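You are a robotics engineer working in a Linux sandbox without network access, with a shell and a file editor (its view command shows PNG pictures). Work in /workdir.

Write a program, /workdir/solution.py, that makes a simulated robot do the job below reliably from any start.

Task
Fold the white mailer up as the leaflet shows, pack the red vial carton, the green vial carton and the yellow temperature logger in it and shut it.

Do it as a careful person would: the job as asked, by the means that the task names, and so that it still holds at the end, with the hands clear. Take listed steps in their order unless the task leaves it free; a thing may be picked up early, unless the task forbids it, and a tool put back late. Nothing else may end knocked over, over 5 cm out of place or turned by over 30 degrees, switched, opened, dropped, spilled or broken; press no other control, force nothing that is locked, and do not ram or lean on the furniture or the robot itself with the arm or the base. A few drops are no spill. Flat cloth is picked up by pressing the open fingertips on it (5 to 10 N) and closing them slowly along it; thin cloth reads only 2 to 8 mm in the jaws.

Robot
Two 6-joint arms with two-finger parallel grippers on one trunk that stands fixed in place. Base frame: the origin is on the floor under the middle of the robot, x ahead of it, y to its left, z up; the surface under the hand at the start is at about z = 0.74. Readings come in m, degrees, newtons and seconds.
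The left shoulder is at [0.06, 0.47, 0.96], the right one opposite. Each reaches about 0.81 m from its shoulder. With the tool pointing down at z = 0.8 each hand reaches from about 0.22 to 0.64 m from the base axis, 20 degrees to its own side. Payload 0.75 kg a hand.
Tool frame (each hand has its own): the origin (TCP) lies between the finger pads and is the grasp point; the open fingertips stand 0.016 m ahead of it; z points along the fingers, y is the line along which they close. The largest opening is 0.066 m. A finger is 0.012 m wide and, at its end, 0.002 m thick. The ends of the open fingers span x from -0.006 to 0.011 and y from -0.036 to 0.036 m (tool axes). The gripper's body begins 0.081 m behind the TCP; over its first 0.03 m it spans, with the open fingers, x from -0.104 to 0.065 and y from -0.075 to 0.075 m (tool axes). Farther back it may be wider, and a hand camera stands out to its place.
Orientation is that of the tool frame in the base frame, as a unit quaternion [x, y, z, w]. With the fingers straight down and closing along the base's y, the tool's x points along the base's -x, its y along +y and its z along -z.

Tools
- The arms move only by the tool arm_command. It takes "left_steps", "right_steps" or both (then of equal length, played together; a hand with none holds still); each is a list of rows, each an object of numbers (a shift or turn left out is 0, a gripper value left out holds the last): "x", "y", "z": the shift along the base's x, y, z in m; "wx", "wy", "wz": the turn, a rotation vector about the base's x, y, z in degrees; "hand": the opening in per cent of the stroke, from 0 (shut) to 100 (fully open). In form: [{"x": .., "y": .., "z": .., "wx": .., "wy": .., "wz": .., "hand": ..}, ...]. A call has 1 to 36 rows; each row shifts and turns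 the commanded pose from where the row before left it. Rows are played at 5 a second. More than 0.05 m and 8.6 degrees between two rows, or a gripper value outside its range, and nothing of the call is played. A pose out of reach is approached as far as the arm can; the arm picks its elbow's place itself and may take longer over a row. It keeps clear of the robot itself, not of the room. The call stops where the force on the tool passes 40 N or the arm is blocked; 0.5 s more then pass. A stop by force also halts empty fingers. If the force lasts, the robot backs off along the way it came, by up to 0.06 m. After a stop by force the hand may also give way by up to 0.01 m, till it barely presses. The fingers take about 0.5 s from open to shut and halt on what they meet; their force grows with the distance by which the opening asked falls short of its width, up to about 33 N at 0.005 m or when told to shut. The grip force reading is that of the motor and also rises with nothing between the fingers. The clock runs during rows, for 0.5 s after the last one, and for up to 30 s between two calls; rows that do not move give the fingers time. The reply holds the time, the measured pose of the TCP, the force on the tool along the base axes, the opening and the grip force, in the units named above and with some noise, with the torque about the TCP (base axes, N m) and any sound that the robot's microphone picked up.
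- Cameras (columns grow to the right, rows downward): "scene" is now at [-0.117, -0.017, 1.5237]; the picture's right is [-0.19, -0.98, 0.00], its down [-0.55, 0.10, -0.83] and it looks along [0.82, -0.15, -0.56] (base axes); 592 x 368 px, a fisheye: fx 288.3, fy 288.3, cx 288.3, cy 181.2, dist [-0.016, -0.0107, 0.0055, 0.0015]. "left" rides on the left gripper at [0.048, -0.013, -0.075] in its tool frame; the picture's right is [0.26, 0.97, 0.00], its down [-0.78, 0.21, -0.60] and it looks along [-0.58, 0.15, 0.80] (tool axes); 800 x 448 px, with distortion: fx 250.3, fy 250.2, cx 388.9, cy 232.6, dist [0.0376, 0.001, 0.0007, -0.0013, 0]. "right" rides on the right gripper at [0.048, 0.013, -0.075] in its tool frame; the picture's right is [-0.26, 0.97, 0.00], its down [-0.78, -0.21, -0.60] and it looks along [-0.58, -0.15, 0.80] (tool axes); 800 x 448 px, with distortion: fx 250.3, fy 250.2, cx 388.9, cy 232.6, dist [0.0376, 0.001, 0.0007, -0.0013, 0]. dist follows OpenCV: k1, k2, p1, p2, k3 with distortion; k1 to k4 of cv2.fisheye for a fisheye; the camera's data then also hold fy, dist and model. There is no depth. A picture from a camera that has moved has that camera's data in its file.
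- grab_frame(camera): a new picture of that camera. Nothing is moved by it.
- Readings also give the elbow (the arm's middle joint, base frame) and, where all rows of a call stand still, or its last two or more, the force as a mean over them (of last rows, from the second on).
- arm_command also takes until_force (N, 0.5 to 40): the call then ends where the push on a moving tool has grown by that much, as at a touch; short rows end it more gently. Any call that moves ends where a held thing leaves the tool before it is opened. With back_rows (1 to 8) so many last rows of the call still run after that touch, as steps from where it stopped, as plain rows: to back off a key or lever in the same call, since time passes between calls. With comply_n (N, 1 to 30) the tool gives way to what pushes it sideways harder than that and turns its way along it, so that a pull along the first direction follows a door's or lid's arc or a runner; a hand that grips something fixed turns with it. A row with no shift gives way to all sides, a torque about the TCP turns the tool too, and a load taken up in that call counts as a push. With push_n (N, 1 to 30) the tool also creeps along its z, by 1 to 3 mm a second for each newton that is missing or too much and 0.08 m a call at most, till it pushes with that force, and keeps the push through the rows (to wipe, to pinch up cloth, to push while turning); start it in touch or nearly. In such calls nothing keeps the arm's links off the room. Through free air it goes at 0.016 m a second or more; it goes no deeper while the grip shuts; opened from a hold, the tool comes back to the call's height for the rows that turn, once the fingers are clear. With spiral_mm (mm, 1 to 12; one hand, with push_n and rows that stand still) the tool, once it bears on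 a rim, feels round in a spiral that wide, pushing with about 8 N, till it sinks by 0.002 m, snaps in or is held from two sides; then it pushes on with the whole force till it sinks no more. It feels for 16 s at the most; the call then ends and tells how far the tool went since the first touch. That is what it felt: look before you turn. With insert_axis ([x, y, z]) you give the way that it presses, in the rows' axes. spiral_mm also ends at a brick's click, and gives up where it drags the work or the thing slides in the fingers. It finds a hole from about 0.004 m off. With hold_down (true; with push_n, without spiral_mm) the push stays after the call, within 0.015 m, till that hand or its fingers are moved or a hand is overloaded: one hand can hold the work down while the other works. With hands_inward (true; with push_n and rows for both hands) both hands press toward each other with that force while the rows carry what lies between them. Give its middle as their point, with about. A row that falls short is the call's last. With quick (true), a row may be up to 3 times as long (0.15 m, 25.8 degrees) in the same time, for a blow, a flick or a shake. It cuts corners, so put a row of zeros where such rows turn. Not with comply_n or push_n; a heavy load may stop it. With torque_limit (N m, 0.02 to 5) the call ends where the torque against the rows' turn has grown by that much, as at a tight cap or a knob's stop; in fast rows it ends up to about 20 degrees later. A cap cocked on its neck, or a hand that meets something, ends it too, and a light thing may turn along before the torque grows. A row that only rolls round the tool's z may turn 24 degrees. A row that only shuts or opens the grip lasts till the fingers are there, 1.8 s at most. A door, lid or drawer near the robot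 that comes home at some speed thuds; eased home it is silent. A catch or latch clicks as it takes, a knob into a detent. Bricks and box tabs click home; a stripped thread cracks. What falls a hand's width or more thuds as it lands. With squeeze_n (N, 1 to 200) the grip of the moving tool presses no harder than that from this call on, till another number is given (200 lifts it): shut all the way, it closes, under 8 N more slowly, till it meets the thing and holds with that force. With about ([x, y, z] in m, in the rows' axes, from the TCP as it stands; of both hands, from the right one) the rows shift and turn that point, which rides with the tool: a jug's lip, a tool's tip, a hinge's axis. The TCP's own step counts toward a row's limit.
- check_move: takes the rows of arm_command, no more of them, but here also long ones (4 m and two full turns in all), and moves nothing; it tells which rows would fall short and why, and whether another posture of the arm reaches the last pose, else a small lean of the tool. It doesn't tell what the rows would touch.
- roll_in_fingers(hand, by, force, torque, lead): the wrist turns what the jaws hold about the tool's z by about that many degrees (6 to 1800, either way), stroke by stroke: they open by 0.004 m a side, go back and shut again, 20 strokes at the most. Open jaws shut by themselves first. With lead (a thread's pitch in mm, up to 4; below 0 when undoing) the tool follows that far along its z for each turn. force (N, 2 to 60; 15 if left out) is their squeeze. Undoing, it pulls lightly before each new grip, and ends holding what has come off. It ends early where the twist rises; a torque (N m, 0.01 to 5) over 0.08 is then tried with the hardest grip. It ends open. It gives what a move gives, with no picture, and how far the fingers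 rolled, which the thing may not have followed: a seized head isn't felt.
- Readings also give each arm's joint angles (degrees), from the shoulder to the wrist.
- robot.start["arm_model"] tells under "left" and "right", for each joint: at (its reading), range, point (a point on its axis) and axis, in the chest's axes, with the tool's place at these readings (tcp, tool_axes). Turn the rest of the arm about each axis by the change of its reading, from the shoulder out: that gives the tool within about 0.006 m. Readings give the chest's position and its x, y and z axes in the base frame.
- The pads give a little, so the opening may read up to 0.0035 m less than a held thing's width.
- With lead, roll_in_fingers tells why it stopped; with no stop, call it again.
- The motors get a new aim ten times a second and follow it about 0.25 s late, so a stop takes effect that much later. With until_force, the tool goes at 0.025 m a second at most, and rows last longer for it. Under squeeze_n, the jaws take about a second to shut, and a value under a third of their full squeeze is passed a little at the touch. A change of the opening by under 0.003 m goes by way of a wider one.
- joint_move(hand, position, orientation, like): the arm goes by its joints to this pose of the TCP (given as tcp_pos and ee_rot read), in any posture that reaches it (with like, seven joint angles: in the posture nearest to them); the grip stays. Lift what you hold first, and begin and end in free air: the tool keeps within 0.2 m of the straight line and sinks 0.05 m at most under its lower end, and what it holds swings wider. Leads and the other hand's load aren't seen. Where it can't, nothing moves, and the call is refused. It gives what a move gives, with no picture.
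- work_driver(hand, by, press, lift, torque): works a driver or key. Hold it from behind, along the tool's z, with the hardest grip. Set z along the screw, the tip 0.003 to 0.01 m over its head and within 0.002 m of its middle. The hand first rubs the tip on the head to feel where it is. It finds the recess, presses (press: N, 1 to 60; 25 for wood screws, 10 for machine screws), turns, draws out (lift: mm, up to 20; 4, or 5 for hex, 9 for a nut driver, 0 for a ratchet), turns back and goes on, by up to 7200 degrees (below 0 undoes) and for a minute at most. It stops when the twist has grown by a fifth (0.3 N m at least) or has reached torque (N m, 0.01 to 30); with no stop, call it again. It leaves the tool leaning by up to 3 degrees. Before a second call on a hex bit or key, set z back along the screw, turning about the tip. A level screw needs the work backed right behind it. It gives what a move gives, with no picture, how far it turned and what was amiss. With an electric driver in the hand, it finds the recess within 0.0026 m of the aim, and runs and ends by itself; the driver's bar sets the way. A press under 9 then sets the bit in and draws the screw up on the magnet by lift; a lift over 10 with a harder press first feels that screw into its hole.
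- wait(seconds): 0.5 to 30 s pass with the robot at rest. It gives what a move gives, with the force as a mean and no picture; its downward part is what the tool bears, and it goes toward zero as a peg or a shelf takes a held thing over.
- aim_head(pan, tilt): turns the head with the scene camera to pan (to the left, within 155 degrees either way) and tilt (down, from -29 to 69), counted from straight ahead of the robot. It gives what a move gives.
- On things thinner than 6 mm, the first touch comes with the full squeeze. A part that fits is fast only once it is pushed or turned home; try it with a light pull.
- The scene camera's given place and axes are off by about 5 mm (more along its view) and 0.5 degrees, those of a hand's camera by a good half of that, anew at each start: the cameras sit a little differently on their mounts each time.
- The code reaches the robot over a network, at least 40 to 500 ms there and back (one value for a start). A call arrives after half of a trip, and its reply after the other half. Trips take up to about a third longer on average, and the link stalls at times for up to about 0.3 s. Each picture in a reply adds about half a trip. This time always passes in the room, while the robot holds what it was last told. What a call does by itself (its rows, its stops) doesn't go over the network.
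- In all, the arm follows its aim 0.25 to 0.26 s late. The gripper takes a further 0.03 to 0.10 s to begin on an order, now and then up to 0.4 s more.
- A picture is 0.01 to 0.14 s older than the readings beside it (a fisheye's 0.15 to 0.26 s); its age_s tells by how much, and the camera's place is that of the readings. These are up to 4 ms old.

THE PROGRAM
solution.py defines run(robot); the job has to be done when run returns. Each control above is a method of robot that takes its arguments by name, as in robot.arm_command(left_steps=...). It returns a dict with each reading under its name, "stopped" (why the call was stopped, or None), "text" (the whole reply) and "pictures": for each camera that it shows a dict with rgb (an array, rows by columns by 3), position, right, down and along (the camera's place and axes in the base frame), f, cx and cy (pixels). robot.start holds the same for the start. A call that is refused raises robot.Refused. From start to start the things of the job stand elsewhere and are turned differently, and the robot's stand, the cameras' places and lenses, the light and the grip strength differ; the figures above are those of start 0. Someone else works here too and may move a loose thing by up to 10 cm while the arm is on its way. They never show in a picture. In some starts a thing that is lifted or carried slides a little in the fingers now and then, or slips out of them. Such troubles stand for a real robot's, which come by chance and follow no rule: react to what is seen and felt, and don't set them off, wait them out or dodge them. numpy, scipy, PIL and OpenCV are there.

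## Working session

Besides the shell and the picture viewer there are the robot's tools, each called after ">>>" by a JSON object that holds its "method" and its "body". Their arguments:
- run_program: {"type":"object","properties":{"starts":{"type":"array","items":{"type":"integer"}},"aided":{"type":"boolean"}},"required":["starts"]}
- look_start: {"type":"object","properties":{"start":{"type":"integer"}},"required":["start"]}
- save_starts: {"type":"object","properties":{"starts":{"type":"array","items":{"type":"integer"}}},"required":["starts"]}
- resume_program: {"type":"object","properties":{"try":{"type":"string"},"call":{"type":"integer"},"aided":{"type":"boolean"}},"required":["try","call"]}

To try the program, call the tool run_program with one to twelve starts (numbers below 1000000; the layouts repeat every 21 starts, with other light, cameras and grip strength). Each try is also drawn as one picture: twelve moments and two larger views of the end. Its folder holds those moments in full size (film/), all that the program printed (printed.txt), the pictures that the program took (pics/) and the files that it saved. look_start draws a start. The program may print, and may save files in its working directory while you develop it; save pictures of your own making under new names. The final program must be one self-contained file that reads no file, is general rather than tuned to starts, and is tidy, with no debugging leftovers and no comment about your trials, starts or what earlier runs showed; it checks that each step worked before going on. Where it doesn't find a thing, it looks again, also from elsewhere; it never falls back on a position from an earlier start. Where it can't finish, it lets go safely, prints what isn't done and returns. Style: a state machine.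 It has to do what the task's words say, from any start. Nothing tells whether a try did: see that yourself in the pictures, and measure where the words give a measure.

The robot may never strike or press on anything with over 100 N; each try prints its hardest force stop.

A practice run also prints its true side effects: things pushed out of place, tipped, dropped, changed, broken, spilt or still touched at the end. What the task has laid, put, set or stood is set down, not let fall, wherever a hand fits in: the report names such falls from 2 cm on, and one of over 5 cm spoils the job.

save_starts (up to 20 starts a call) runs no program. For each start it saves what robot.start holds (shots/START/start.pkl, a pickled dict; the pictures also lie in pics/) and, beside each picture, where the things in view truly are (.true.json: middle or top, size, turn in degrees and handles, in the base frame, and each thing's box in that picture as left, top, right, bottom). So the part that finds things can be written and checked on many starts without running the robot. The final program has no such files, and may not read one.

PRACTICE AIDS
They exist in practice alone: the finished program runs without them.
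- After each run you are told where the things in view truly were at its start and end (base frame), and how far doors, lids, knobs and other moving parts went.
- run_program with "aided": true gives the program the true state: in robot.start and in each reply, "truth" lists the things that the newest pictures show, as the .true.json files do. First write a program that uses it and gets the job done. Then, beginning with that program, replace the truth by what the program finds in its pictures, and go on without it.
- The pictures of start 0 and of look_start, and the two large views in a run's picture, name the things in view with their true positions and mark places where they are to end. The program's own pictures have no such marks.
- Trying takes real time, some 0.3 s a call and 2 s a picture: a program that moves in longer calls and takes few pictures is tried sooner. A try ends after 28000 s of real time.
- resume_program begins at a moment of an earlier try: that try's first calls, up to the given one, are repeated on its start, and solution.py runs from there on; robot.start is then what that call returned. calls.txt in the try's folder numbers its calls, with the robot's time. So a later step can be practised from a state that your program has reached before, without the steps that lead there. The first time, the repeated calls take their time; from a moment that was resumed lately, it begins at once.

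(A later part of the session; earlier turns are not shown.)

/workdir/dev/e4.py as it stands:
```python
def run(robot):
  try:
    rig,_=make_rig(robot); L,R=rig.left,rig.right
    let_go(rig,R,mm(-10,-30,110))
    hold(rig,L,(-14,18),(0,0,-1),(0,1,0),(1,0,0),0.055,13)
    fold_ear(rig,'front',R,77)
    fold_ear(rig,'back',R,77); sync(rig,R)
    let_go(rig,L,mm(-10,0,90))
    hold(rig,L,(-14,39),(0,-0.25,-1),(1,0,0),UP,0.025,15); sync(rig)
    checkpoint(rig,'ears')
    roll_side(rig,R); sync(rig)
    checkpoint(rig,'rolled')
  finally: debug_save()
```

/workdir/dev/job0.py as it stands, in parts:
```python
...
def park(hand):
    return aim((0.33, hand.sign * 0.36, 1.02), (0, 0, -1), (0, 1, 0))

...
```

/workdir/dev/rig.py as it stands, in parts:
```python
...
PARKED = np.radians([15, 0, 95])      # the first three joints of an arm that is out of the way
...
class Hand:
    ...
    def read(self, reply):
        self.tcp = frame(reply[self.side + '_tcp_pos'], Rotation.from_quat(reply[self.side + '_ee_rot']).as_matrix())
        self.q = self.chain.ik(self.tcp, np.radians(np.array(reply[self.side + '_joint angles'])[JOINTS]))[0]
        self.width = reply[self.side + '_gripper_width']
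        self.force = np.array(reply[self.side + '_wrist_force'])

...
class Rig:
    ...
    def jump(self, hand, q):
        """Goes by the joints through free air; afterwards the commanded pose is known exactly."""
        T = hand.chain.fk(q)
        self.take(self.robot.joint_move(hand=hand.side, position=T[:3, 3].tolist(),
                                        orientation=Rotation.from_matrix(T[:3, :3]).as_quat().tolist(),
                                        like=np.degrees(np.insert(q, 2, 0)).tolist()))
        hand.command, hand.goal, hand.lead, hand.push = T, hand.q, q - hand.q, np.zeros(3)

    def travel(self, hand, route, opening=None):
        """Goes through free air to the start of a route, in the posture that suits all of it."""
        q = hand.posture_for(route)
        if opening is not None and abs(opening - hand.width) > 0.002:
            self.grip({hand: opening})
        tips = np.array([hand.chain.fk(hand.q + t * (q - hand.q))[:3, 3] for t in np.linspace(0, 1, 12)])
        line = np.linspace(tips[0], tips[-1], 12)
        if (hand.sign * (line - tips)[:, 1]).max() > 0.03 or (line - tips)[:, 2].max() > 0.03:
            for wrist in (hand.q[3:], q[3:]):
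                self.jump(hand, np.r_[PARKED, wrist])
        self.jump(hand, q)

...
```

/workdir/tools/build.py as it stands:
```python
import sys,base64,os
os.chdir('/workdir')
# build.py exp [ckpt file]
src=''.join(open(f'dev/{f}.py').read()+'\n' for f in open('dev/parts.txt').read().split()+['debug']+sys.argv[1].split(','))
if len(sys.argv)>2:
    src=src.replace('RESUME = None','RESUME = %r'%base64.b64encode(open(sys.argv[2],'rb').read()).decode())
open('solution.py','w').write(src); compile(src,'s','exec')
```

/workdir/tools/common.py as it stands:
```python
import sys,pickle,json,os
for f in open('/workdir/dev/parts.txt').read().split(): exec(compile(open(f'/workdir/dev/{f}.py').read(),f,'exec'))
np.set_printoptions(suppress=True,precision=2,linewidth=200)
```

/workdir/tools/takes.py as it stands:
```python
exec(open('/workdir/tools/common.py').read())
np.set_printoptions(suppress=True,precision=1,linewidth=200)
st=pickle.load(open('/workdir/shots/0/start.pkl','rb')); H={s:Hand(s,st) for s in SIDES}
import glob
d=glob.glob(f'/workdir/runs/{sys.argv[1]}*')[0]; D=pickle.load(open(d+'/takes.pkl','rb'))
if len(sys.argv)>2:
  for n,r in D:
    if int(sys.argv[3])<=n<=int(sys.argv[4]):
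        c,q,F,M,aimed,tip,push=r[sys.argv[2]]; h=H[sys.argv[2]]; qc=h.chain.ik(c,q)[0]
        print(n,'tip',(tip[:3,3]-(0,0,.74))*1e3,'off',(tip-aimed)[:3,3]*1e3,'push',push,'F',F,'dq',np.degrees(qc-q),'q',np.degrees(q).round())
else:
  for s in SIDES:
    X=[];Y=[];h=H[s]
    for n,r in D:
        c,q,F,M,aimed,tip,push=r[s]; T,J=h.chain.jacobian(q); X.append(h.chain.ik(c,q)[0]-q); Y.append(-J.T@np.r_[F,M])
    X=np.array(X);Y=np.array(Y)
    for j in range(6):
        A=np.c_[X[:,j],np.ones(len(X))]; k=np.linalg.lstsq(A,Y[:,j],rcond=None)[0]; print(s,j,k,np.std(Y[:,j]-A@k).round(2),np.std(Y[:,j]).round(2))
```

>>> {"method": "resume_program", "body": {"try": "036_start0", "call": 161, "aided": true}}

```text
start 0: the program crashed; ended at 228 s after 4 calls; force stops 0; side effects: none; picture: runs/037_start0/film.png
truly, at the start (base frame, m): white mailer middle [0.323, -0.028, 0.741], turned -106.0 degrees; red vial carton middle [0.319, 0.277, 0.756], turned -115.0 degrees; white mailer inside top [0.327, -0.029, 0.743], turned -106.0 degrees; green vial carton middle [0.436, 0.258, 0.756], turned -93.0 degrees; yellow temperature logger middle [0.35, -0.436, 0.749], turned -130.0 degrees; white mailer left wall top middle [0.367, 0.126, 0.741], turned to 0.0 degrees (shut 90.0, open 0.0); white mailer left outer wall middle [0.358, 0.092, 0.741], turned to -0.0 degrees (shut 90.0, open 0.0); white mailer left front ear middle [0.274, 0.105, 0.741], turned to -0.0 degrees (shut 90.0, open 0.0); white mailer left inner wall middle [0.377, 0.159, 0.741], turned to 0.0 degrees (shut 90.0, open 0.0); white mailer right back ear middle [0.372, -0.16, 0.741], turned to 0.0 degrees (shut 90.0, open 0.0); white mailer right outer wall middle [0.288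, -0.148, 0.741], turned to -0.0 degrees (shut 90.0, open 0.0); white mailer right wall top middle [0.278, -0.181, 0.741], turned to 0.0 degrees (shut 90.0, open 0.0); white mailer left back ear middle [0.435, 0.058, 0.741], turned to 0.0 degrees (shut 90.0, open 0.0); white mailer right inner wall middle [0.269, -0.214, 0.741], turned to 0.0 degrees (shut 90.0, open 0.0); white mailer back wall middle [0.405, -0.051, 0.741], turned to -0.0 degrees (shut 90.0, open 0.0); white mailer front wall middle [0.241, -0.004, 0.741], turned to 0.0 degrees (shut 90.0, open 0.0)
truly, at the end (base frame, m): white mailer middle [0.39, -0.037, 0.741], turned -91.0 degrees; red vial carton middle [0.319, 0.277, 0.756], turned -115.0 degrees; white mailer inside top [0.394, -0.037, 0.743], turned -91.0 degrees; green vial carton middle [0.436, 0.258, 0.756], turned -93.0 degrees; yellow temperature logger middle [0.35, -0.436, 0.749], turned -130.0 degrees; white mailer left lid wing middle [0.476, 0.066, 0.853], turned to 0.1 degrees (shut 90.0, open 0.0); white mailer left back ear middle [0.431, 0.051, 0.777], turned to 90.6 degrees (shut 90.0, open 0.0); white mailer left wall top middle [0.395, 0.123, 0.742], turned to 0.3 degrees (shut 90.0, open 0.0); white mailer left inner wall middle [0.395, 0.157, 0.742], turned to -0.0 degrees (shut 90.0, open 0.0); white mailer lid middle [0.473, -0.039, 0.853], turned to -0.3 degrees (shut 90.0, open 0.0); white mailer front wall middle [0.327, -0.035, 0.771], turned to 72.2 degrees (shut 90.0, open 0.0); white mailer left outer wall middle [0.394, 0.088, 0.742], turned to 0.0 degrees (shut 90.0, open 0.0); white mailer right lid wing middle [0.466, -0.144, 0.855], turned to 13.5 degrees (shut 90.0, open 0.0); white mailer right front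 ear middle [0.321, -0.149, 0.769], turned to -8.0 degrees (shut 90.0, open 0.0); white mailer left front ear middle [0.352, 0.054, 0.777], turned to 90.3 degrees (shut 90.0, open 0.0); white mailer back wall middle [0.452, -0.039, 0.772], turned to 75.5 degrees (shut 90.0, open 0.0)
truly, parts that move: white mailer left wall top turns from 90 (shut) to 0 (open) degrees: 0 at the start, 0 to 0.3 on the way, 0.3 at the end; white mailer left outer wall turns from 90 (shut) to 0 (open) degrees: -0 at the start, -0 to 1.3 on the way, 0 at the end; white mailer left front ear turns from 90 (shut) to 0 (open) degrees: -0 at the start, -39.7 to 172 on the way, 90.3 at the end; white mailer left inner wall turns from 90 (shut) to 0 (open) degrees: 0 at the start, 0 to 0 on the way, -0 at the end; white mailer right back ear turns from 90 (shut) to 0 (open) degrees: 0 at the start, -11.2 to 0 on the way, -11 at the end; white mailer right outer wall turns from 90 (shut) to 0 (open) degrees: -0 at the start, -2.8 to 0.2 on the way, 0 at the end; white mailer right wall top turns from 90 (shut) to 0 (open) degrees: 0 at the start, 0 to 2.3 on the way, 0.3 at the end; white mailer left back ear turns from 90 (shut) to 0 (open) degrees: 0 at the start, -9.9 to 172 on the way, 90.6 at the end
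Traceback (most recent call last):
  File "solution.py", line 1032, in run
    hold(rig,L,(-14,18),(0,0,-1),(0,1,0),(1,0,0),0.055,13)
    ~~~~^^^^^^^^^^^^^^^^^^^^^^^^^^^^^^^^^^^^^^^^^^^^^^^^^^
  File "solution.py", line 878, in hold
    rig.travel(hand, [off, at(40), at(5)], width)
    ~~~~~~~~~~^^^^^^^^^^^^^^^^^^^^^^^^^^^^^^^^^^^
  File "solution.py", line 537, in travel
    self.jump(hand, q)
    ~~~~~~~~~^^^^^^^^^
  File "solution.py", line 522, in jump
    self.take(self.robot.joint_move(hand=hand.side, position=T[:3, 3].tolist(),
              ~~~~~~~~~~~~~~~~~~~~~^^^^^^^^^^^^^^^^^^^^^^^^^^^^^^^^^^^^^^^^^^^^
  File "solution.py", line 711, in g
    r = f(**kw)
Refused: it found no way there; nothing moved
```

```bash
cd /workdir && python3 - <<'E'
s=open('/workdir/dev/rig.py').read()
s=s.replace("    def travel(self, hand, route, opening=None):","""    def park(self, hand):
        self.jump(hand, np.r_[PARKED, hand.q[3:]])

    def travel(self, hand, route, opening=None):""")
open('/workdir/dev/rig.py','w').write(s)
E
sed -i "s/let_go(rig,R,mm(-10,-30,110))/let_go(rig,R,mm(-10,-30,110)); rig.park(R)/" dev/e4.py
python3 tools/build.py job0,job,e4 runs/036_start0/ck_lears.pkl
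```

```text
(no output)
```

>>> {"method": "resume_program", "body": {"try": "036_start0", "call": 161, "aided": true}}

```text
start 0: the program crashed; ended at 270 s after 27 calls; force stops 1, the hardest at 40 N; side effects: none; picture: runs/038_start0/film.png
truly, at the start (base frame, m): white mailer middle [0.323, -0.028, 0.741], turned -106.0 degrees; red vial carton middle [0.319, 0.277, 0.756], turned -115.0 degrees; white mailer inside top [0.327, -0.029, 0.743], turned -106.0 degrees; green vial carton middle [0.436, 0.258, 0.756], turned -93.0 degrees; yellow temperature logger middle [0.35, -0.436, 0.749], turned -130.0 degrees; white mailer left wall top middle [0.367, 0.126, 0.741], turned to 0.0 degrees (shut 90.0, open 0.0); white mailer left outer wall middle [0.358, 0.092, 0.741], turned to -0.0 degrees (shut 90.0, open 0.0); white mailer left front ear middle [0.274, 0.105, 0.741], turned to -0.0 degrees (shut 90.0, open 0.0); white mailer left inner wall middle [0.377, 0.159, 0.741], turned to 0.0 degrees (shut 90.0, open 0.0); white mailer right back ear middle [0.372, -0.16, 0.741], turned to 0.0 degrees (shut 90.0, open 0.0); white mailer right outer wall middle [0.288, -0.148, 0.741], turned to -0.0 degrees (shut 90.0, open 0.0); white mailer right wall top middle [0.278, -0.181, 0.741], turned to 0.0 degrees (shut 90.0, open 0.0); white mailer left back ear middle [0.435, 0.058, 0.741], turned to 0.0 degrees (shut 90.0, open 0.0); white mailer right inner wall middle [0.269, -0.214, 0.741], turned to 0.0 degrees (shut 90.0, open 0.0); white mailer back wall middle [0.405, -0.051, 0.741], turned to -0.0 degrees (shut 90.0, open 0.0); white mailer front wall middle [0.241, -0.004, 0.741], turned to 0.0 degrees (shut 90.0,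 open 0.0)
truly, at the end (base frame, m): white mailer middle [0.367, -0.191, 0.741], turned 2.0 degrees; red vial carton middle [0.319, 0.277, 0.756], turned -115.0 degrees; white mailer inside top [0.367, -0.187, 0.743], turned 2.0 degrees; green vial carton middle [0.436, 0.258, 0.756], turned -93.0 degrees; yellow temperature logger middle [0.35, -0.436, 0.749], turned -130.0 degrees; white mailer right lid wing middle [0.466, -0.13, 0.858], turned to 37.4 degrees (shut 90.0, open 0.0); white mailer tuck flap middle [0.365, -0.108, 0.935], turned to -0.2 degrees (shut 90.0, open 0.0); white mailer lid middle [0.365, -0.12, 0.856], turned to 1.3 degrees (shut 90.0, open 0.0); white mailer right back ear middle [0.478, -0.124, 0.77], turned to -11.5 degrees (shut 90.0, open 0.0); white mailer right outer wall middle [0.492, -0.187, 0.742], turned to 0.0 degrees (shut 90.0, open 0.0); white mailer front wall middle [0.369, -0.26, 0.769], turned to 60.4 degrees (shut 90.0, open 0.0); white mailer back wall middle [0.365, -0.132, 0.773], turned to 80.7 degrees (shut 90.0, open 0.0); white mailer right wall top middle [0.527, -0.186, 0.742], turned to 0.3 degrees (shut 90.0, open 0.0); white mailer right inner wall middle [0.561, -0.185, 0.742], turned to 0.1 degrees (shut 90.0, open 0.0); white mailer left lid wing middle [0.26, -0.122, 0.856], turned to -1.4 degrees (shut 90.0, open 0.0); white mailer left front ear middle [0.279, -0.242, 0.779], turned to 89.4 degrees (shut 90.0, open 0.0)
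truly, parts that move: white mailer left wall top turns from 90 (shut) to 0 (open) degrees: 0 at the start, 0 to 0.3 on the way, 0.3 at the end; white mailer left outer wall turns from 90 (shut) to 0 (open) degrees: -0 at the start, -0 to 2.8 on the way, 0.4 at the end; white mailer left front ear turns from 90 (shut) to 0 (open) degrees: -0 at the start, -0 to 90.3 on the way, 89.4 at the end; white mailer left inner wall turns from 90 (shut) to 0 (open) degrees: 0 at the start, 0 to 0 on the way, -0 at the end; white mailer right back ear turns from 90 (shut) to 0 (open) degrees: 0 at the start, -14.5 to 0 on the way, -11.5 at the end; white mailer right outer wall turns from 90 (shut) to 0 (open) degrees: -0 at the start, -0 to 3.6 on the way, 0 at the end; white mailer right wall top turns from 90 (shut) to 0 (open) degrees: 0 at the start, 0 to 0.3 on the way, 0.3 at the end; white mailer left back ear turns from 90 (shut) to 0 (open) degrees: 0 at the start, 0 to 90.6 on the way, 89.8 at the end
<172> stopped (left hand): the force on the tool passed its limit at 40 N (the readings are from after the stop); the commanded pose is now the measured one
[178] off tip [ -56.5 -159.   105.2] off [0.5 1.  1.7] F [ 5.2  2.9 -9.2] Rwing=64 back=79 Lback ear=90 front=60 Rfront ear=-8 Rback ear=-8 | box 312 -148 0 38 t0
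[185] off tip [  55.2 -160.9   99.2] off [-1.8 -0.9 -4.2] F [ 9.2  3.8 -7.2] Rwing=37 Rfront ear=-8 back=78 front=60 Rback ear=-12 | box 366 -188 0 92 t0
   box [ 366.3 -188.4] 92.4 moved [ -19.9 -152. ] 93.9 Rwing=37 Rfront ear=-8 back=78 front=60 Rback ear=-12 
<188> left hand out of reach, approached as far as the arm can: row 4 (row 4: the arm is stretched; short by 0.01 m and 0.0 degrees)
Traceback (most recent call last):
  File "solution.py", line 1038, in run
    let_go(rig,L,mm(-10,0,90))
    ~~~~~~^^^^^^^^^^^^^^^^^^^^
  File "solution.py", line 889, in let_go
    rig.move({hand: [lifted, frame(rig.box[:3, :3] @ away) @ lifted]}, speed=0.1)
    ~~~~~~~~^^^^^^^^^^^^^^^^^^^^^^^^^^^^^^^^^^^^^^^^^^^^^^^^^^^^^^^^^^^^^^^^^^^^^
  File "solution.py", line 586, in move
    self.play(rows, **options)
    ~~~~~~~~~^^^^^^^^^^^^^^^^^
  File "solution.py", line 554, in play
    raise Trouble(f'the arm was stopped ({why})')
<run_path>.Trouble: the arm was stopped (out of reach)
```

```bash
cd /workdir && sed -n 162,176p runs/038_start0/calls.txt | tr '\n' ';'; python3 tools/takes.py 038 left 162 177 | cut -c1-210;  python3 tools/takes.py 038 right 166 174 | cut -c1-210; python3 -c "
import cv2
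a=cv2.imread('runs/038_start0/film.png'); cv2.imwrite('v/a.png',a[:600])"
```

```text
162 224.9 s arm_command;163 227.0 s arm_command;164 228.5 s joint_move;165 229.6 s arm_command;166 233.3 s joint_move;167 234.9 s arm_command;168 235.9 s arm_command;169 237.2 s arm_command;170 238.7 s arm_command;171 239.5 s joint_move;172 240.8 s joint_move;173 244.2 s joint_move;174 246.0 s arm_command;175 249.2 s arm_command;176 250.8 s arm_command;162 tip [450.2 112.5  87. ] off [-1.9  1.3 -5.7] push [0. 0. 0.] F [ 9.6 -4.7 -7.4] dq [-0.2 -2.4  0.   0.2 -0.3  0. ] q [ 21.  43.  96. -97. -62.  58.]
163 tip [450.1 112.7  87.3] off [-2.   1.5 -5.4] push [0. 0. 0.] F [ 9.  -3.9 -8. ] dq [-0.1 -2.3 -0.   0.2 -0.3  0. ] q [ 21.  43.  96. -97. -62.  58.]
164 tip [449.7 112.8  87.9] off [-2.4  1.6 -4.9] push [0. 0. 0.] F [ 7.3 -4.2 -6.9] dq [-0.1 -2.2 -0.2  0.2 -0.3  0. ] q [ 21.  43.  96. -97. -62.  58.]
165 tip [449.4 113.   87.8] off [-2.7  1.8 -4.9] push [0. 0. 0.] F [ 6.1 -3.9 -6.8] dq [-0.1 -2.2 -0.2  0.3 -0.4 -0.1] q [ 21.  43.  96. -97. -62.  59.]
166 tip [376.6 -14.5  82.4] off [ -75.5 -125.7  -10.4] push [0. 0. 0.] F [-11.9  19.3   0. ] dq [-36.1 -15.8  55.5  85.  -22.8   2.8] q [  57.   56.   41.   -1.   85. -124.]
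167 tip [387.6 -22.5  31.8] off [11.  -3.9 26.3] push [0. 0. 0.] F [ 0.6  8.5 22.3] dq [ 1.1  2.5  0.1 -0.2 -0.3  0.5] q [  56.   60.   44.   -1.   75. -126.]
168 tip [390.5 -23.2  31.9] off [13.8 -4.5 26.4] push [0. 0. 0.] F [ 8.9  3.9 31.2] dq [ 1.9  3.3  0.3 -0.2  0.   0.8] q [  56.   60.   44.   -1.   75. -125.]
169 tip [390.5 -22.7  31.5] off [13.9 -4.1 26.5] push [  0.   0. -13.] F [ 9.5 -1.4 37.8] dq [ 1.3  5.2  0.8 -0.3  0.3  0.2] q [  56.   60.   44.   -1.   75. -125.]
170 tip [391.4 -21.7  31.1] off [14.8 -3.1 26.1] push [  0.   0. -13.] F [10.3 -1.4 39.7] dq [ 1.4  5.2  0.7 -0.4  0.3 -0. ] q [  56.   60.   44.   -1.   74. -125.]
171 tip [391.8 -21.3  30.9] off [15.2 -2.7 25.9] push [  0.   0. -13.] F [10.3 -1.  40.2] dq [ 1.5  5.1  0.8 -0.5  0.2 -0. ] q [  56.   60.   44.   -1.   75. -125.]
172 tip [392.9 -21.7  30.4] off [16.3 -3.  25.4] push [  0.   0. -13.] F [ 10. -15.   2.] dq [ 1.6  5.1  0.8 -0.5  0.5 -0. ] q [  56.   60.   44.   -0.   74. -125.]
173 tip [392.9 -21.1  29.8] off [16.3 -2.4 24.8] push [  0.   0. -13.] F [ 6.9 -9.8 -0.7] dq [ 1.6  5.   0.8 -0.6  0.4  0. ] q [  55.   60.   44.   -0.   74. -125.]
174 tip [401.5 -15.   29.9] off [24.9  3.6 24.9] push [  0.   0. -13.] F [ 9.5 -3.2  2.4] dq [ 2.5  5.   0.9 -0.1  0.2  1.2] q [  55.   60.   44.   -1.   75. -126.]
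175 tip [394.8 -19.4  29.7] off [18.1 -0.7 24.7] push [  0.   0. -13.] F [ 4.9 -4.5  1.5] dq [ 1.8  5.   0.9 -0.3  0.2 -0.3] q [  55.   60.   44.   -1.   75. -124.]
176 tip [393.8 -19.8  30. ] off [17.1 -1.1 25. ] push [  0.   0. -13.] F [ 3.3 -4.1 -0.5] dq [ 1.7  5.1  0.8 -0.3  0.3 -0.1] q [  55.   60.   44.   -1.   74. -124.]
177 tip [393.3 -20.1  30.2] off [16.6 -1.5 25.2] push [  0.   0. -13.] F [ 2.8 -3.4 -0.8] dq [ 1.7  5.2  0.5 -0.4  0.5 -0.3] q [  55.   60.   45.   -1.   74. -124.]
166 tip [ 466.3 -368.   270.1] off [-0.7 -0.6  0. ] push [0. 0. 0.] F [9.1 3.3 0.4] dq [-0.  -1.9  0.  -0.  -0.3  0.2] q [  15.    2.   95.    1.   68. -126.]
167 tip [ 466.2 -368.1  270.2] off [-0.8 -0.7  0.1] push [0. 0. 0.] F [8.3 3.  0.8] dq [-0.  -1.9 -0.  -0.  -0.3  0.3] q [  15.    2.   95.    1.   68. -126.]
168 tip [ 466.1 -368.2  270.2] off [-0.9 -0.8  0.1] push [0. 0. 0.] F [8.1 2.  0.7] dq [-0.  -1.8 -0.  -0.1 -0.3  0.3] q [  15.    2.   95.    1.   68. -126.]
169 tip [ 466.  -368.3  270.3] off [-1.  -0.9  0.2] push [0. 0. 0.] F [ 7.6  1.9 -0.3] dq [-0.  -1.8 -0.  -0.1 -0.3  0.3] q [  15.    2.   95.    1.   68. -126.]
170 tip [ 466.  -368.6  270.5] off [-1.  -1.2  0.4] push [0. 0. 0.] F [ 4.9  0.9 -0.2] dq [-0.  -1.7 -0.1  0.1 -0.2 -0. ] q [  15.    2.   95.    1.   68. -125.]
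171 tip [ 466.  -368.6  270.6] off [-1.  -1.2  0.5] push [0. 0. 0.] F [8.7 2.5 1.8] dq [-0.  -1.7 -0.1  0.1 -0.3 -0. ] q [  15.    2.   95.    1.   68. -125.]
172 tip [ 488.2 -369.2  304.6] off [22.2 -0.6 34. ] push [0. 0. 0.] F [0.3 1.3 3.9] dq [-0.3  0.6  1.5  2.4  4.9 -4.6] q [  15.   -1.   93.   -1.   63. -121.]
173 tip [ 289.9 -235.1  102.7] off [-198.3  134.1 -201.8] push [0. 0. 0.] F [3.1 1.7 2.6] dq [  3.4 -18.5 -56.2  -0.   -0.4   0.5] q [ 12.  18. 151. -76. -67.  -3.]
174 tip [ 305.2 -162.1   34.1] off [ 1.1 -5.3 -3.8] push [0. 0. 0.] F [ -7.8 -13.1   7.7] dq [ 0.9 -0.2 -1.   0.3 -0.2  0.1] q [ 28.  37. 140. -56. -67.  -9.]
```

View /workdir/v/a.png

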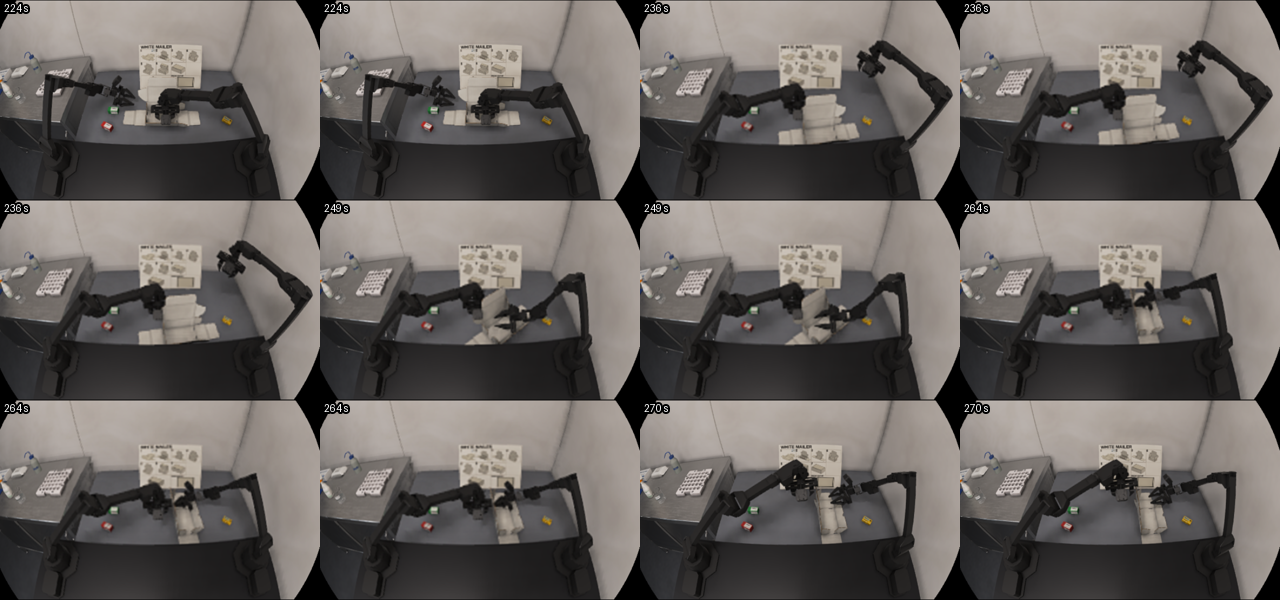

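```bash
cd /workdir && wc -l dev/*.py tools/*.py && cat dev/rig.py
```

```text
   37 dev/calib.py
   63 dev/debug.py
   14 dev/e1.py
    9 dev/e2.py
   25 dev/e3.py
   13 dev/e4.py
   19 dev/e5.py
  160 dev/job.py
  116 dev/job0.py
  104 dev/kin.py
   45 dev/lib0.py
   99 dev/model.py
  284 dev/rig.py
  159 dev/view.py
    7 tools/ang.py
    7 tools/build.py
   37 tools/cal.py
    3 tools/common.py
   17 tools/fric.py
   88 tools/geo.py
   13 tools/grip.py
   17 tools/mont.py
   18 tools/parts.py
   26 tools/rect.py
   15 tools/summ.py
   16 tools/t1.py
    4 tools/t2.py
    8 tools/t3.py
    9 tools/t4.py
   12 tools/t5.py
    9 tools/t6.py
    9 tools/t7.py
   18 tools/takes.py
   31 tools/tips.py
   64 tools/vis0.py
 1575 total


# ---------------------------------------------------------------- the arms

TIP = shift(0.0034, 0, 0.016)        # the middle of the fingertips, in the tool frame
STROKE = 0.066
PARKED = np.radians([15, 0, 95])      # the first three joints of an arm that is out of the way
# How far a joint's command has to lead it, going down and going up in angle.
LEAD = np.radians([[-0.2, -1.85, -0.65, -0.2, -0.35, -0.3], [0.2, 0.0, 0.05, 0.3, 0.3, 0.3]])
STIFFNESS = np.array([130.0, 170, 230, 15, 45, 12])      # of the joints, N m/rad
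# Errors of one arm: joint offsets, the camera's turn on its mount, the shift of the hand, sag of two joints.
ERROR_SIGMA = np.r_[np.radians([1, 1.5, 1.5, 2, 2, 2]), np.radians([0.3] * 3), [0.0015] * 3, np.radians([1.5] * 2)]


def aim(p, along, closing):
    """Fingertip pose: at p, the fingers pointing along a direction and closing along (about) another."""
    z = unit(along)
    y = unit(np.asarray(closing, float) - z * np.dot(closing, z))
    return frame(p, np.array([cross(y, z), y, z]).T)


def percent(width):
    return float(np.clip(100 * width / STROKE, 0, 100))


class Hand:
    """One arm: its readings, its command, and how its true pose differs from the read one."""

    def __init__(self, side, start):
        self.side = side
        self.sign = 1 if side == 'left' else -1
        self.chain = Chain(start['arm_model'][side], frame(start['chest position'], np.array(start['chest axes']).T))
        self.error = np.zeros(len(ERROR_SIGMA))
        self.read(start)
        self.mount = inv(self.tcp) @ View(start['pictures'][side]).reported
        self.mount_read = self.mount
        self.opening = self.width
        self.stopped()

    def read(self, reply):
        self.tcp = frame(reply[self.side + '_tcp_pos'], Rotation.from_quat(reply[self.side + '_ee_rot']).as_matrix())
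        self.q = self.chain.ik(self.tcp, np.radians(np.array(reply[self.side + '_joint angles'])[JOINTS]))[0]
        self.width = reply[self.side + '_gripper_width']
        self.force = np.array(reply[self.side + '_wrist_force'])

    def offsets(self, q, error):
        _, points, axes = self.chain.links(q)
        lever = lambda j, k: cross(points[k] - points[j], (0, 0, -1)) @ axes[j]
        sag = [0, error[12] * (lever(1, 2) + 2 * lever(1, 5) - 1.2), error[13] * (3 * lever(2, 5) - 0.8), 0, 0, 0]
        return error[:6] + sag

    def true_tcp(self, q, error=None):
        error = self.error if error is None else error
        return self.chain.fk(q + self.offsets(q, error)) @ frame(error[9:12])

    def camera(self, q, error=None):
        error = self.error if error is None else error
        turned = rotm(error[6:9])
        tip = TIP[:3, 3]
        return self.true_tcp(q, error) @ frame(tip - turned @ tip, turned) @ self.mount

    @property
    def tip(self):
        """True pose of the fingertips."""
        return self.true_tcp(self.q) @ TIP

    @property
    def aimed(self):
        """Where the fingertips were last told to be."""
        return self.true_tcp(self.goal) @ TIP

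    def joints_for(self, tip, q):
        """Joint readings at which the fingertips truly have this pose, and by how much that falls short."""
        q, miss = self.chain.ik(tip @ inv(TIP) @ frame(-self.error[9:12]), q + self.error[:6])
        return q - self.offsets(q - self.error[:6], self.error), miss

    def trace(self, route, q):
        """Joint readings along a route from a first guess, or None where it cannot be followed."""
        out = [self.joints_for(route[0], q)[0]]
        for a, b in zip(route[:1] + route, route):
            d, angle = gap(a, b)
            for t in np.linspace(0, 1, int(max(d / 0.025, angle / 8)) + 2)[1:]:
                q, miss = self.joints_for(blend(a, b, t), out[-1])
                if miss > 0.002:
                    return None
                out.append(q)
        return np.array(out)

    def posture_for(self, route):
        """The joint readings at the start of a route from which it is followed best."""
        best, least = None, np.inf
        for wrist in ((0, 70, 90), (0, 70, -90), (0, -50, 90), (0, -50, -90), (100, 50, 0), (-100, 50, 0),
                      (100, -50, 0), (-100, -50, 0), np.degrees(self.q[3:])):
            q, miss = self.joints_for(route[0], np.radians(np.r_[30, 30, 100, wrist]))
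            path = self.trace(route, q) if miss < 0.002 else None
            if path is not None:
                room = np.minimum(path - self.chain.limits[:, 0], self.chain.limits[:, 1] - path).min()
                room = min(room, np.abs(path[:, 4]).min() - 0.1)      # a straight wrist cannot steer
                cost = 10 * max(0, 0.3 - room) + 0.3 * np.abs(path[0] - self.q).sum() + 0.2 * np.abs(path[:, 3]).max()
                if cost < least:
                    best, least = path[0], cost
        if best is None:
            raise Trouble(f'the {self.side} hand cannot reach its work')
        return best

    def row_to(self, goal, lead):
        """The row that commands these joint readings, with this lead over the friction."""
        T, J = self.chain.jacobian(goal)
        load = J.T @ np.r_[self.push, cross(T[:3, :3] @ TIP[:3, 3], self.push)]
        T = self.chain.fk(goal + lead + load / STIFFNESS)
        d, w = T[:3, 3] - self.command[:3, 3], np.degrees(rotv(T @ inv(self.command)))
        self.command, self.goal, self.lead = T, goal, lead
        return {key: float(value) for key, value in zip(('x', 'y', 'z', 'wx', 'wy', 'wz'), np.r_[d, w])}

    def row_along(self, goal):
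        return self.row_to(goal, np.clip(self.lead + 10 * (goal - self.goal), *LEAD))

    def stopped(self):
        self.command, self.goal, self.lead, self.push = self.tcp, self.q, np.zeros(6), np.zeros(3)


def split_long_rows(rows):
    """Cuts rows (hand -> list) that are longer than the robot takes into equal parts."""
    out = {hand: [] for hand in rows}
    for both in zip(*rows.values()):
        size = max(np.linalg.norm([row.get(key, 0) for key in keys]) / limit for row in both
                   for keys, limit in ((('x', 'y', 'z'), 0.049), (('wx', 'wy', 'wz'), 8.5)))
        parts = int(size) + 1
        for hand, row in zip(rows, both):
            out[hand] += [{key: value if key == 'hand' else value / parts for key, value in row.items()}] * parts
    return out


class Trouble(Exception):
    """A step did not work."""


class Rig:
    """Both arms and the cameras."""

    def __init__(self, robot):
        self.robot = robot
        self.reply = robot.start
        self.hands = {side: Hand(side, robot.start) for side in SIDES}
        self.left, self.right = self.hands['left'], self.hands['right']

    def take(self, reply):
        self.reply = reply
        for hand in self.hands.values():
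            hand.read(reply)
        debug_take(self)
        return reply

    def jump(self, hand, q):
        """Goes by the joints through free air; afterwards the commanded pose is known exactly."""
        T = hand.chain.fk(q)
        self.take(self.robot.joint_move(hand=hand.side, position=T[:3, 3].tolist(),
                                        orientation=Rotation.from_matrix(T[:3, :3]).as_quat().tolist(),
                                        like=np.degrees(np.insert(q, 2, 0)).tolist()))
        hand.command, hand.goal, hand.lead, hand.push = T, hand.q, q - hand.q, np.zeros(3)

    def park(self, hand):
        self.jump(hand, np.r_[PARKED, hand.q[3:]])

    def travel(self, hand, route, opening=None):
        """Goes through free air to the start of a route, in the posture that suits all of it."""
        q = hand.posture_for(route)
        if opening is not None and abs(opening - hand.width) > 0.002:
            self.grip({hand: opening})
        tips = np.array([hand.chain.fk(hand.q + t * (q - hand.q))[:3, 3] for t in np.linspace(0, 1, 12)])
        line = np.linspace(tips[0], tips[-1], 12)
        if (hand.sign * (line - tips)[:, 1]).max() > 0.03 or (line - tips)[:, 2].max() > 0.03:
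            for wrist in (hand.q[3:], q[3:]):
                self.jump(hand, np.r_[PARKED, wrist])
        self.jump(hand, q)

    def play(self, rows, **options):
        """Plays rows for one or both hands."""
        rows = split_long_rows(rows)
        count = len(next(iter(rows.values())))
        for first in range(0, count, 36):
            steps = {hand.side + '_steps': part[first:first + 36] for hand, part in rows.items()}
            reply = self.take(self.robot.arm_command(**steps, **options))
            why = reply['stopped'] or ('out of reach' if 'out of reach' in reply['text'] else None)
            if why:
                for hand in self.hands.values():
                    if reply['stopped'] or f'{hand.side} hand out of reach' in reply['text']:
                        hand.stopped()
                raise Trouble(f'the arm was stopped ({why})')

    def move(self, paths, speed=0.12, spin=30, opening=None, push=None, settle=0, **options):
        """Takes the fingertips along paths (hand -> pose or list of poses, of equal lengths)."""
        paths = {hand: [hand.aimed] + (path if isinstance(path, list) else [path]) for hand, path in paths.items()}
        legs = len(next(iter(paths.values()))) - 1
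        cost = [max(max(d / speed, a / spin) for d, a in (gap(path[i], path[i + 1]) for path in paths.values()))
                for i in range(legs)]
        clock = np.r_[0, np.cumsum(np.array(cost) + 1e-6)]
        count = int(np.ceil(clock[-1] * 5))
        goals = {hand: [] for hand in paths}
        for hand, path in paths.items():
            q = hand.goal
            for t in np.arange(1, count + 1) * clock[-1] / count:
                i = min(np.searchsorted(clock, t) - 1, legs - 1)
                q, miss = hand.joints_for(blend(path[i], path[i + 1], (t - clock[i]) / (clock[i + 1] - clock[i])), q)
                if miss > 0.003:
                    raise Trouble(f'the {hand.side} hand cannot reach {np.round(path[i + 1][:3, 3], 3)}')
                goals[hand].append(q)
        rows = {hand: [] for hand in paths}
        for hand in paths:
            before, after = hand.push, np.array((push or {}).get(hand, (0, 0, 0)), float)
            for i, q in enumerate(goals[hand]):
                hand.push = before + (after - before) * min(1, (i + 1) / min(count, 3))
                rows[hand].append(hand.row_along(q))
        for hand, width in (opening or {}).items():
            told = before = hand.opening
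            for i, row in enumerate(rows[hand]):
                now = before + (width - before) * (i + 1) / count
                if i + 1 == count or min(abs(now - told), abs(width - now)) > 0.0035:
                    row['hand'], told = percent(now), now
            hand.opening = width
        self.play(rows, **options)
        self.settle(list(paths), settle)

    def follow(self, hand, steps):
        """One row for each (fingertip pose, push)."""
        rows = []
        for tip, push in steps:
            hand.push = np.array(push, float)
            rows.append(hand.row_along(hand.joints_for(tip, hand.goal)[0]))
        self.play({hand: rows})

    def stroke(self, hand, keys, speed=0.04, spin=30):
        """Takes one hand through (fingertip pose, opening, push) keys, all three changing together."""
        rows, last, told = [], (hand.aimed, hand.opening, hand.push), hand.opening
        for key in keys:
            d, angle = gap(last[0], key[0])
            count = max(1, round(5 * max((d + abs(key[1] - last[1]) / 2) / speed, angle / spin)))
            for t in np.arange(1, count + 1) / count:
                q, miss = hand.joints_for(blend(last[0], key[0], t), hand.goal)
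                if miss > 0.003:
                    raise Trouble(f'the {hand.side} hand cannot reach {np.round(key[0][:3, 3], 3)}')
                hand.push = (1 - t) * np.array(last[2], float) + t * np.array(key[2], float)
                rows.append(hand.row_along(q))
                width = (1 - t) * last[1] + t * key[1]
                if abs(width - told) > 0.0032 or (width == 0 < told):
                    rows[-1]['hand'], told = percent(width), width
            last = key
        hand.opening = told
        self.play({hand: rows})

    def settle(self, hands, tries=2, within=0.001):
        """Corrects for what the friction has left between goal and reading."""
        for _ in range(tries):
            rows = {}
            for hand in hands:
                off = gap(hand.tip, hand.aimed)
                if off[0] > within or off[1] > 1.0:
                    e = hand.goal - hand.q
                    edge = np.where(e > 0, np.maximum(LEAD[1], hand.lead), np.minimum(LEAD[0], hand.lead))
                    near = np.abs(edge - hand.lead) < np.radians(0.25)
                    lead = np.where(near, hand.lead + e, edge)
                    lead = np.where(np.abs(e) < np.radians(0.07), hand.lead, lead)
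                    rows[hand] = [hand.row_to(hand.goal, np.clip(lead, LEAD[0] - 0.015, LEAD[1] + 0.015)), {'x': 0}]
            if not rows:
                return
            self.play(rows)

    def grip(self, widths, **options):
        for hand, width in widths.items():
            hand.opening = width
        self.play({hand: [{'hand': percent(width)}, {'x': 0}] for hand, width in widths.items()}, **options)

    def look(self, hand=None):
        """A picture from a hand (with the camera's true pose) or from the head."""
        name = hand.side if hand else 'scene'
        reply = self.robot.grab_frame(camera=name)
        view = View(reply['pictures'][name])
        view.hand = hand
        if hand:
            view.q = hand.chain.ik(view.reported @ inv(hand.mount_read), hand.q)[0]
            view.pose = hand.camera(view.q)
            view.opening = hand.width
        debug_view(self, view, reply)
        return view
```

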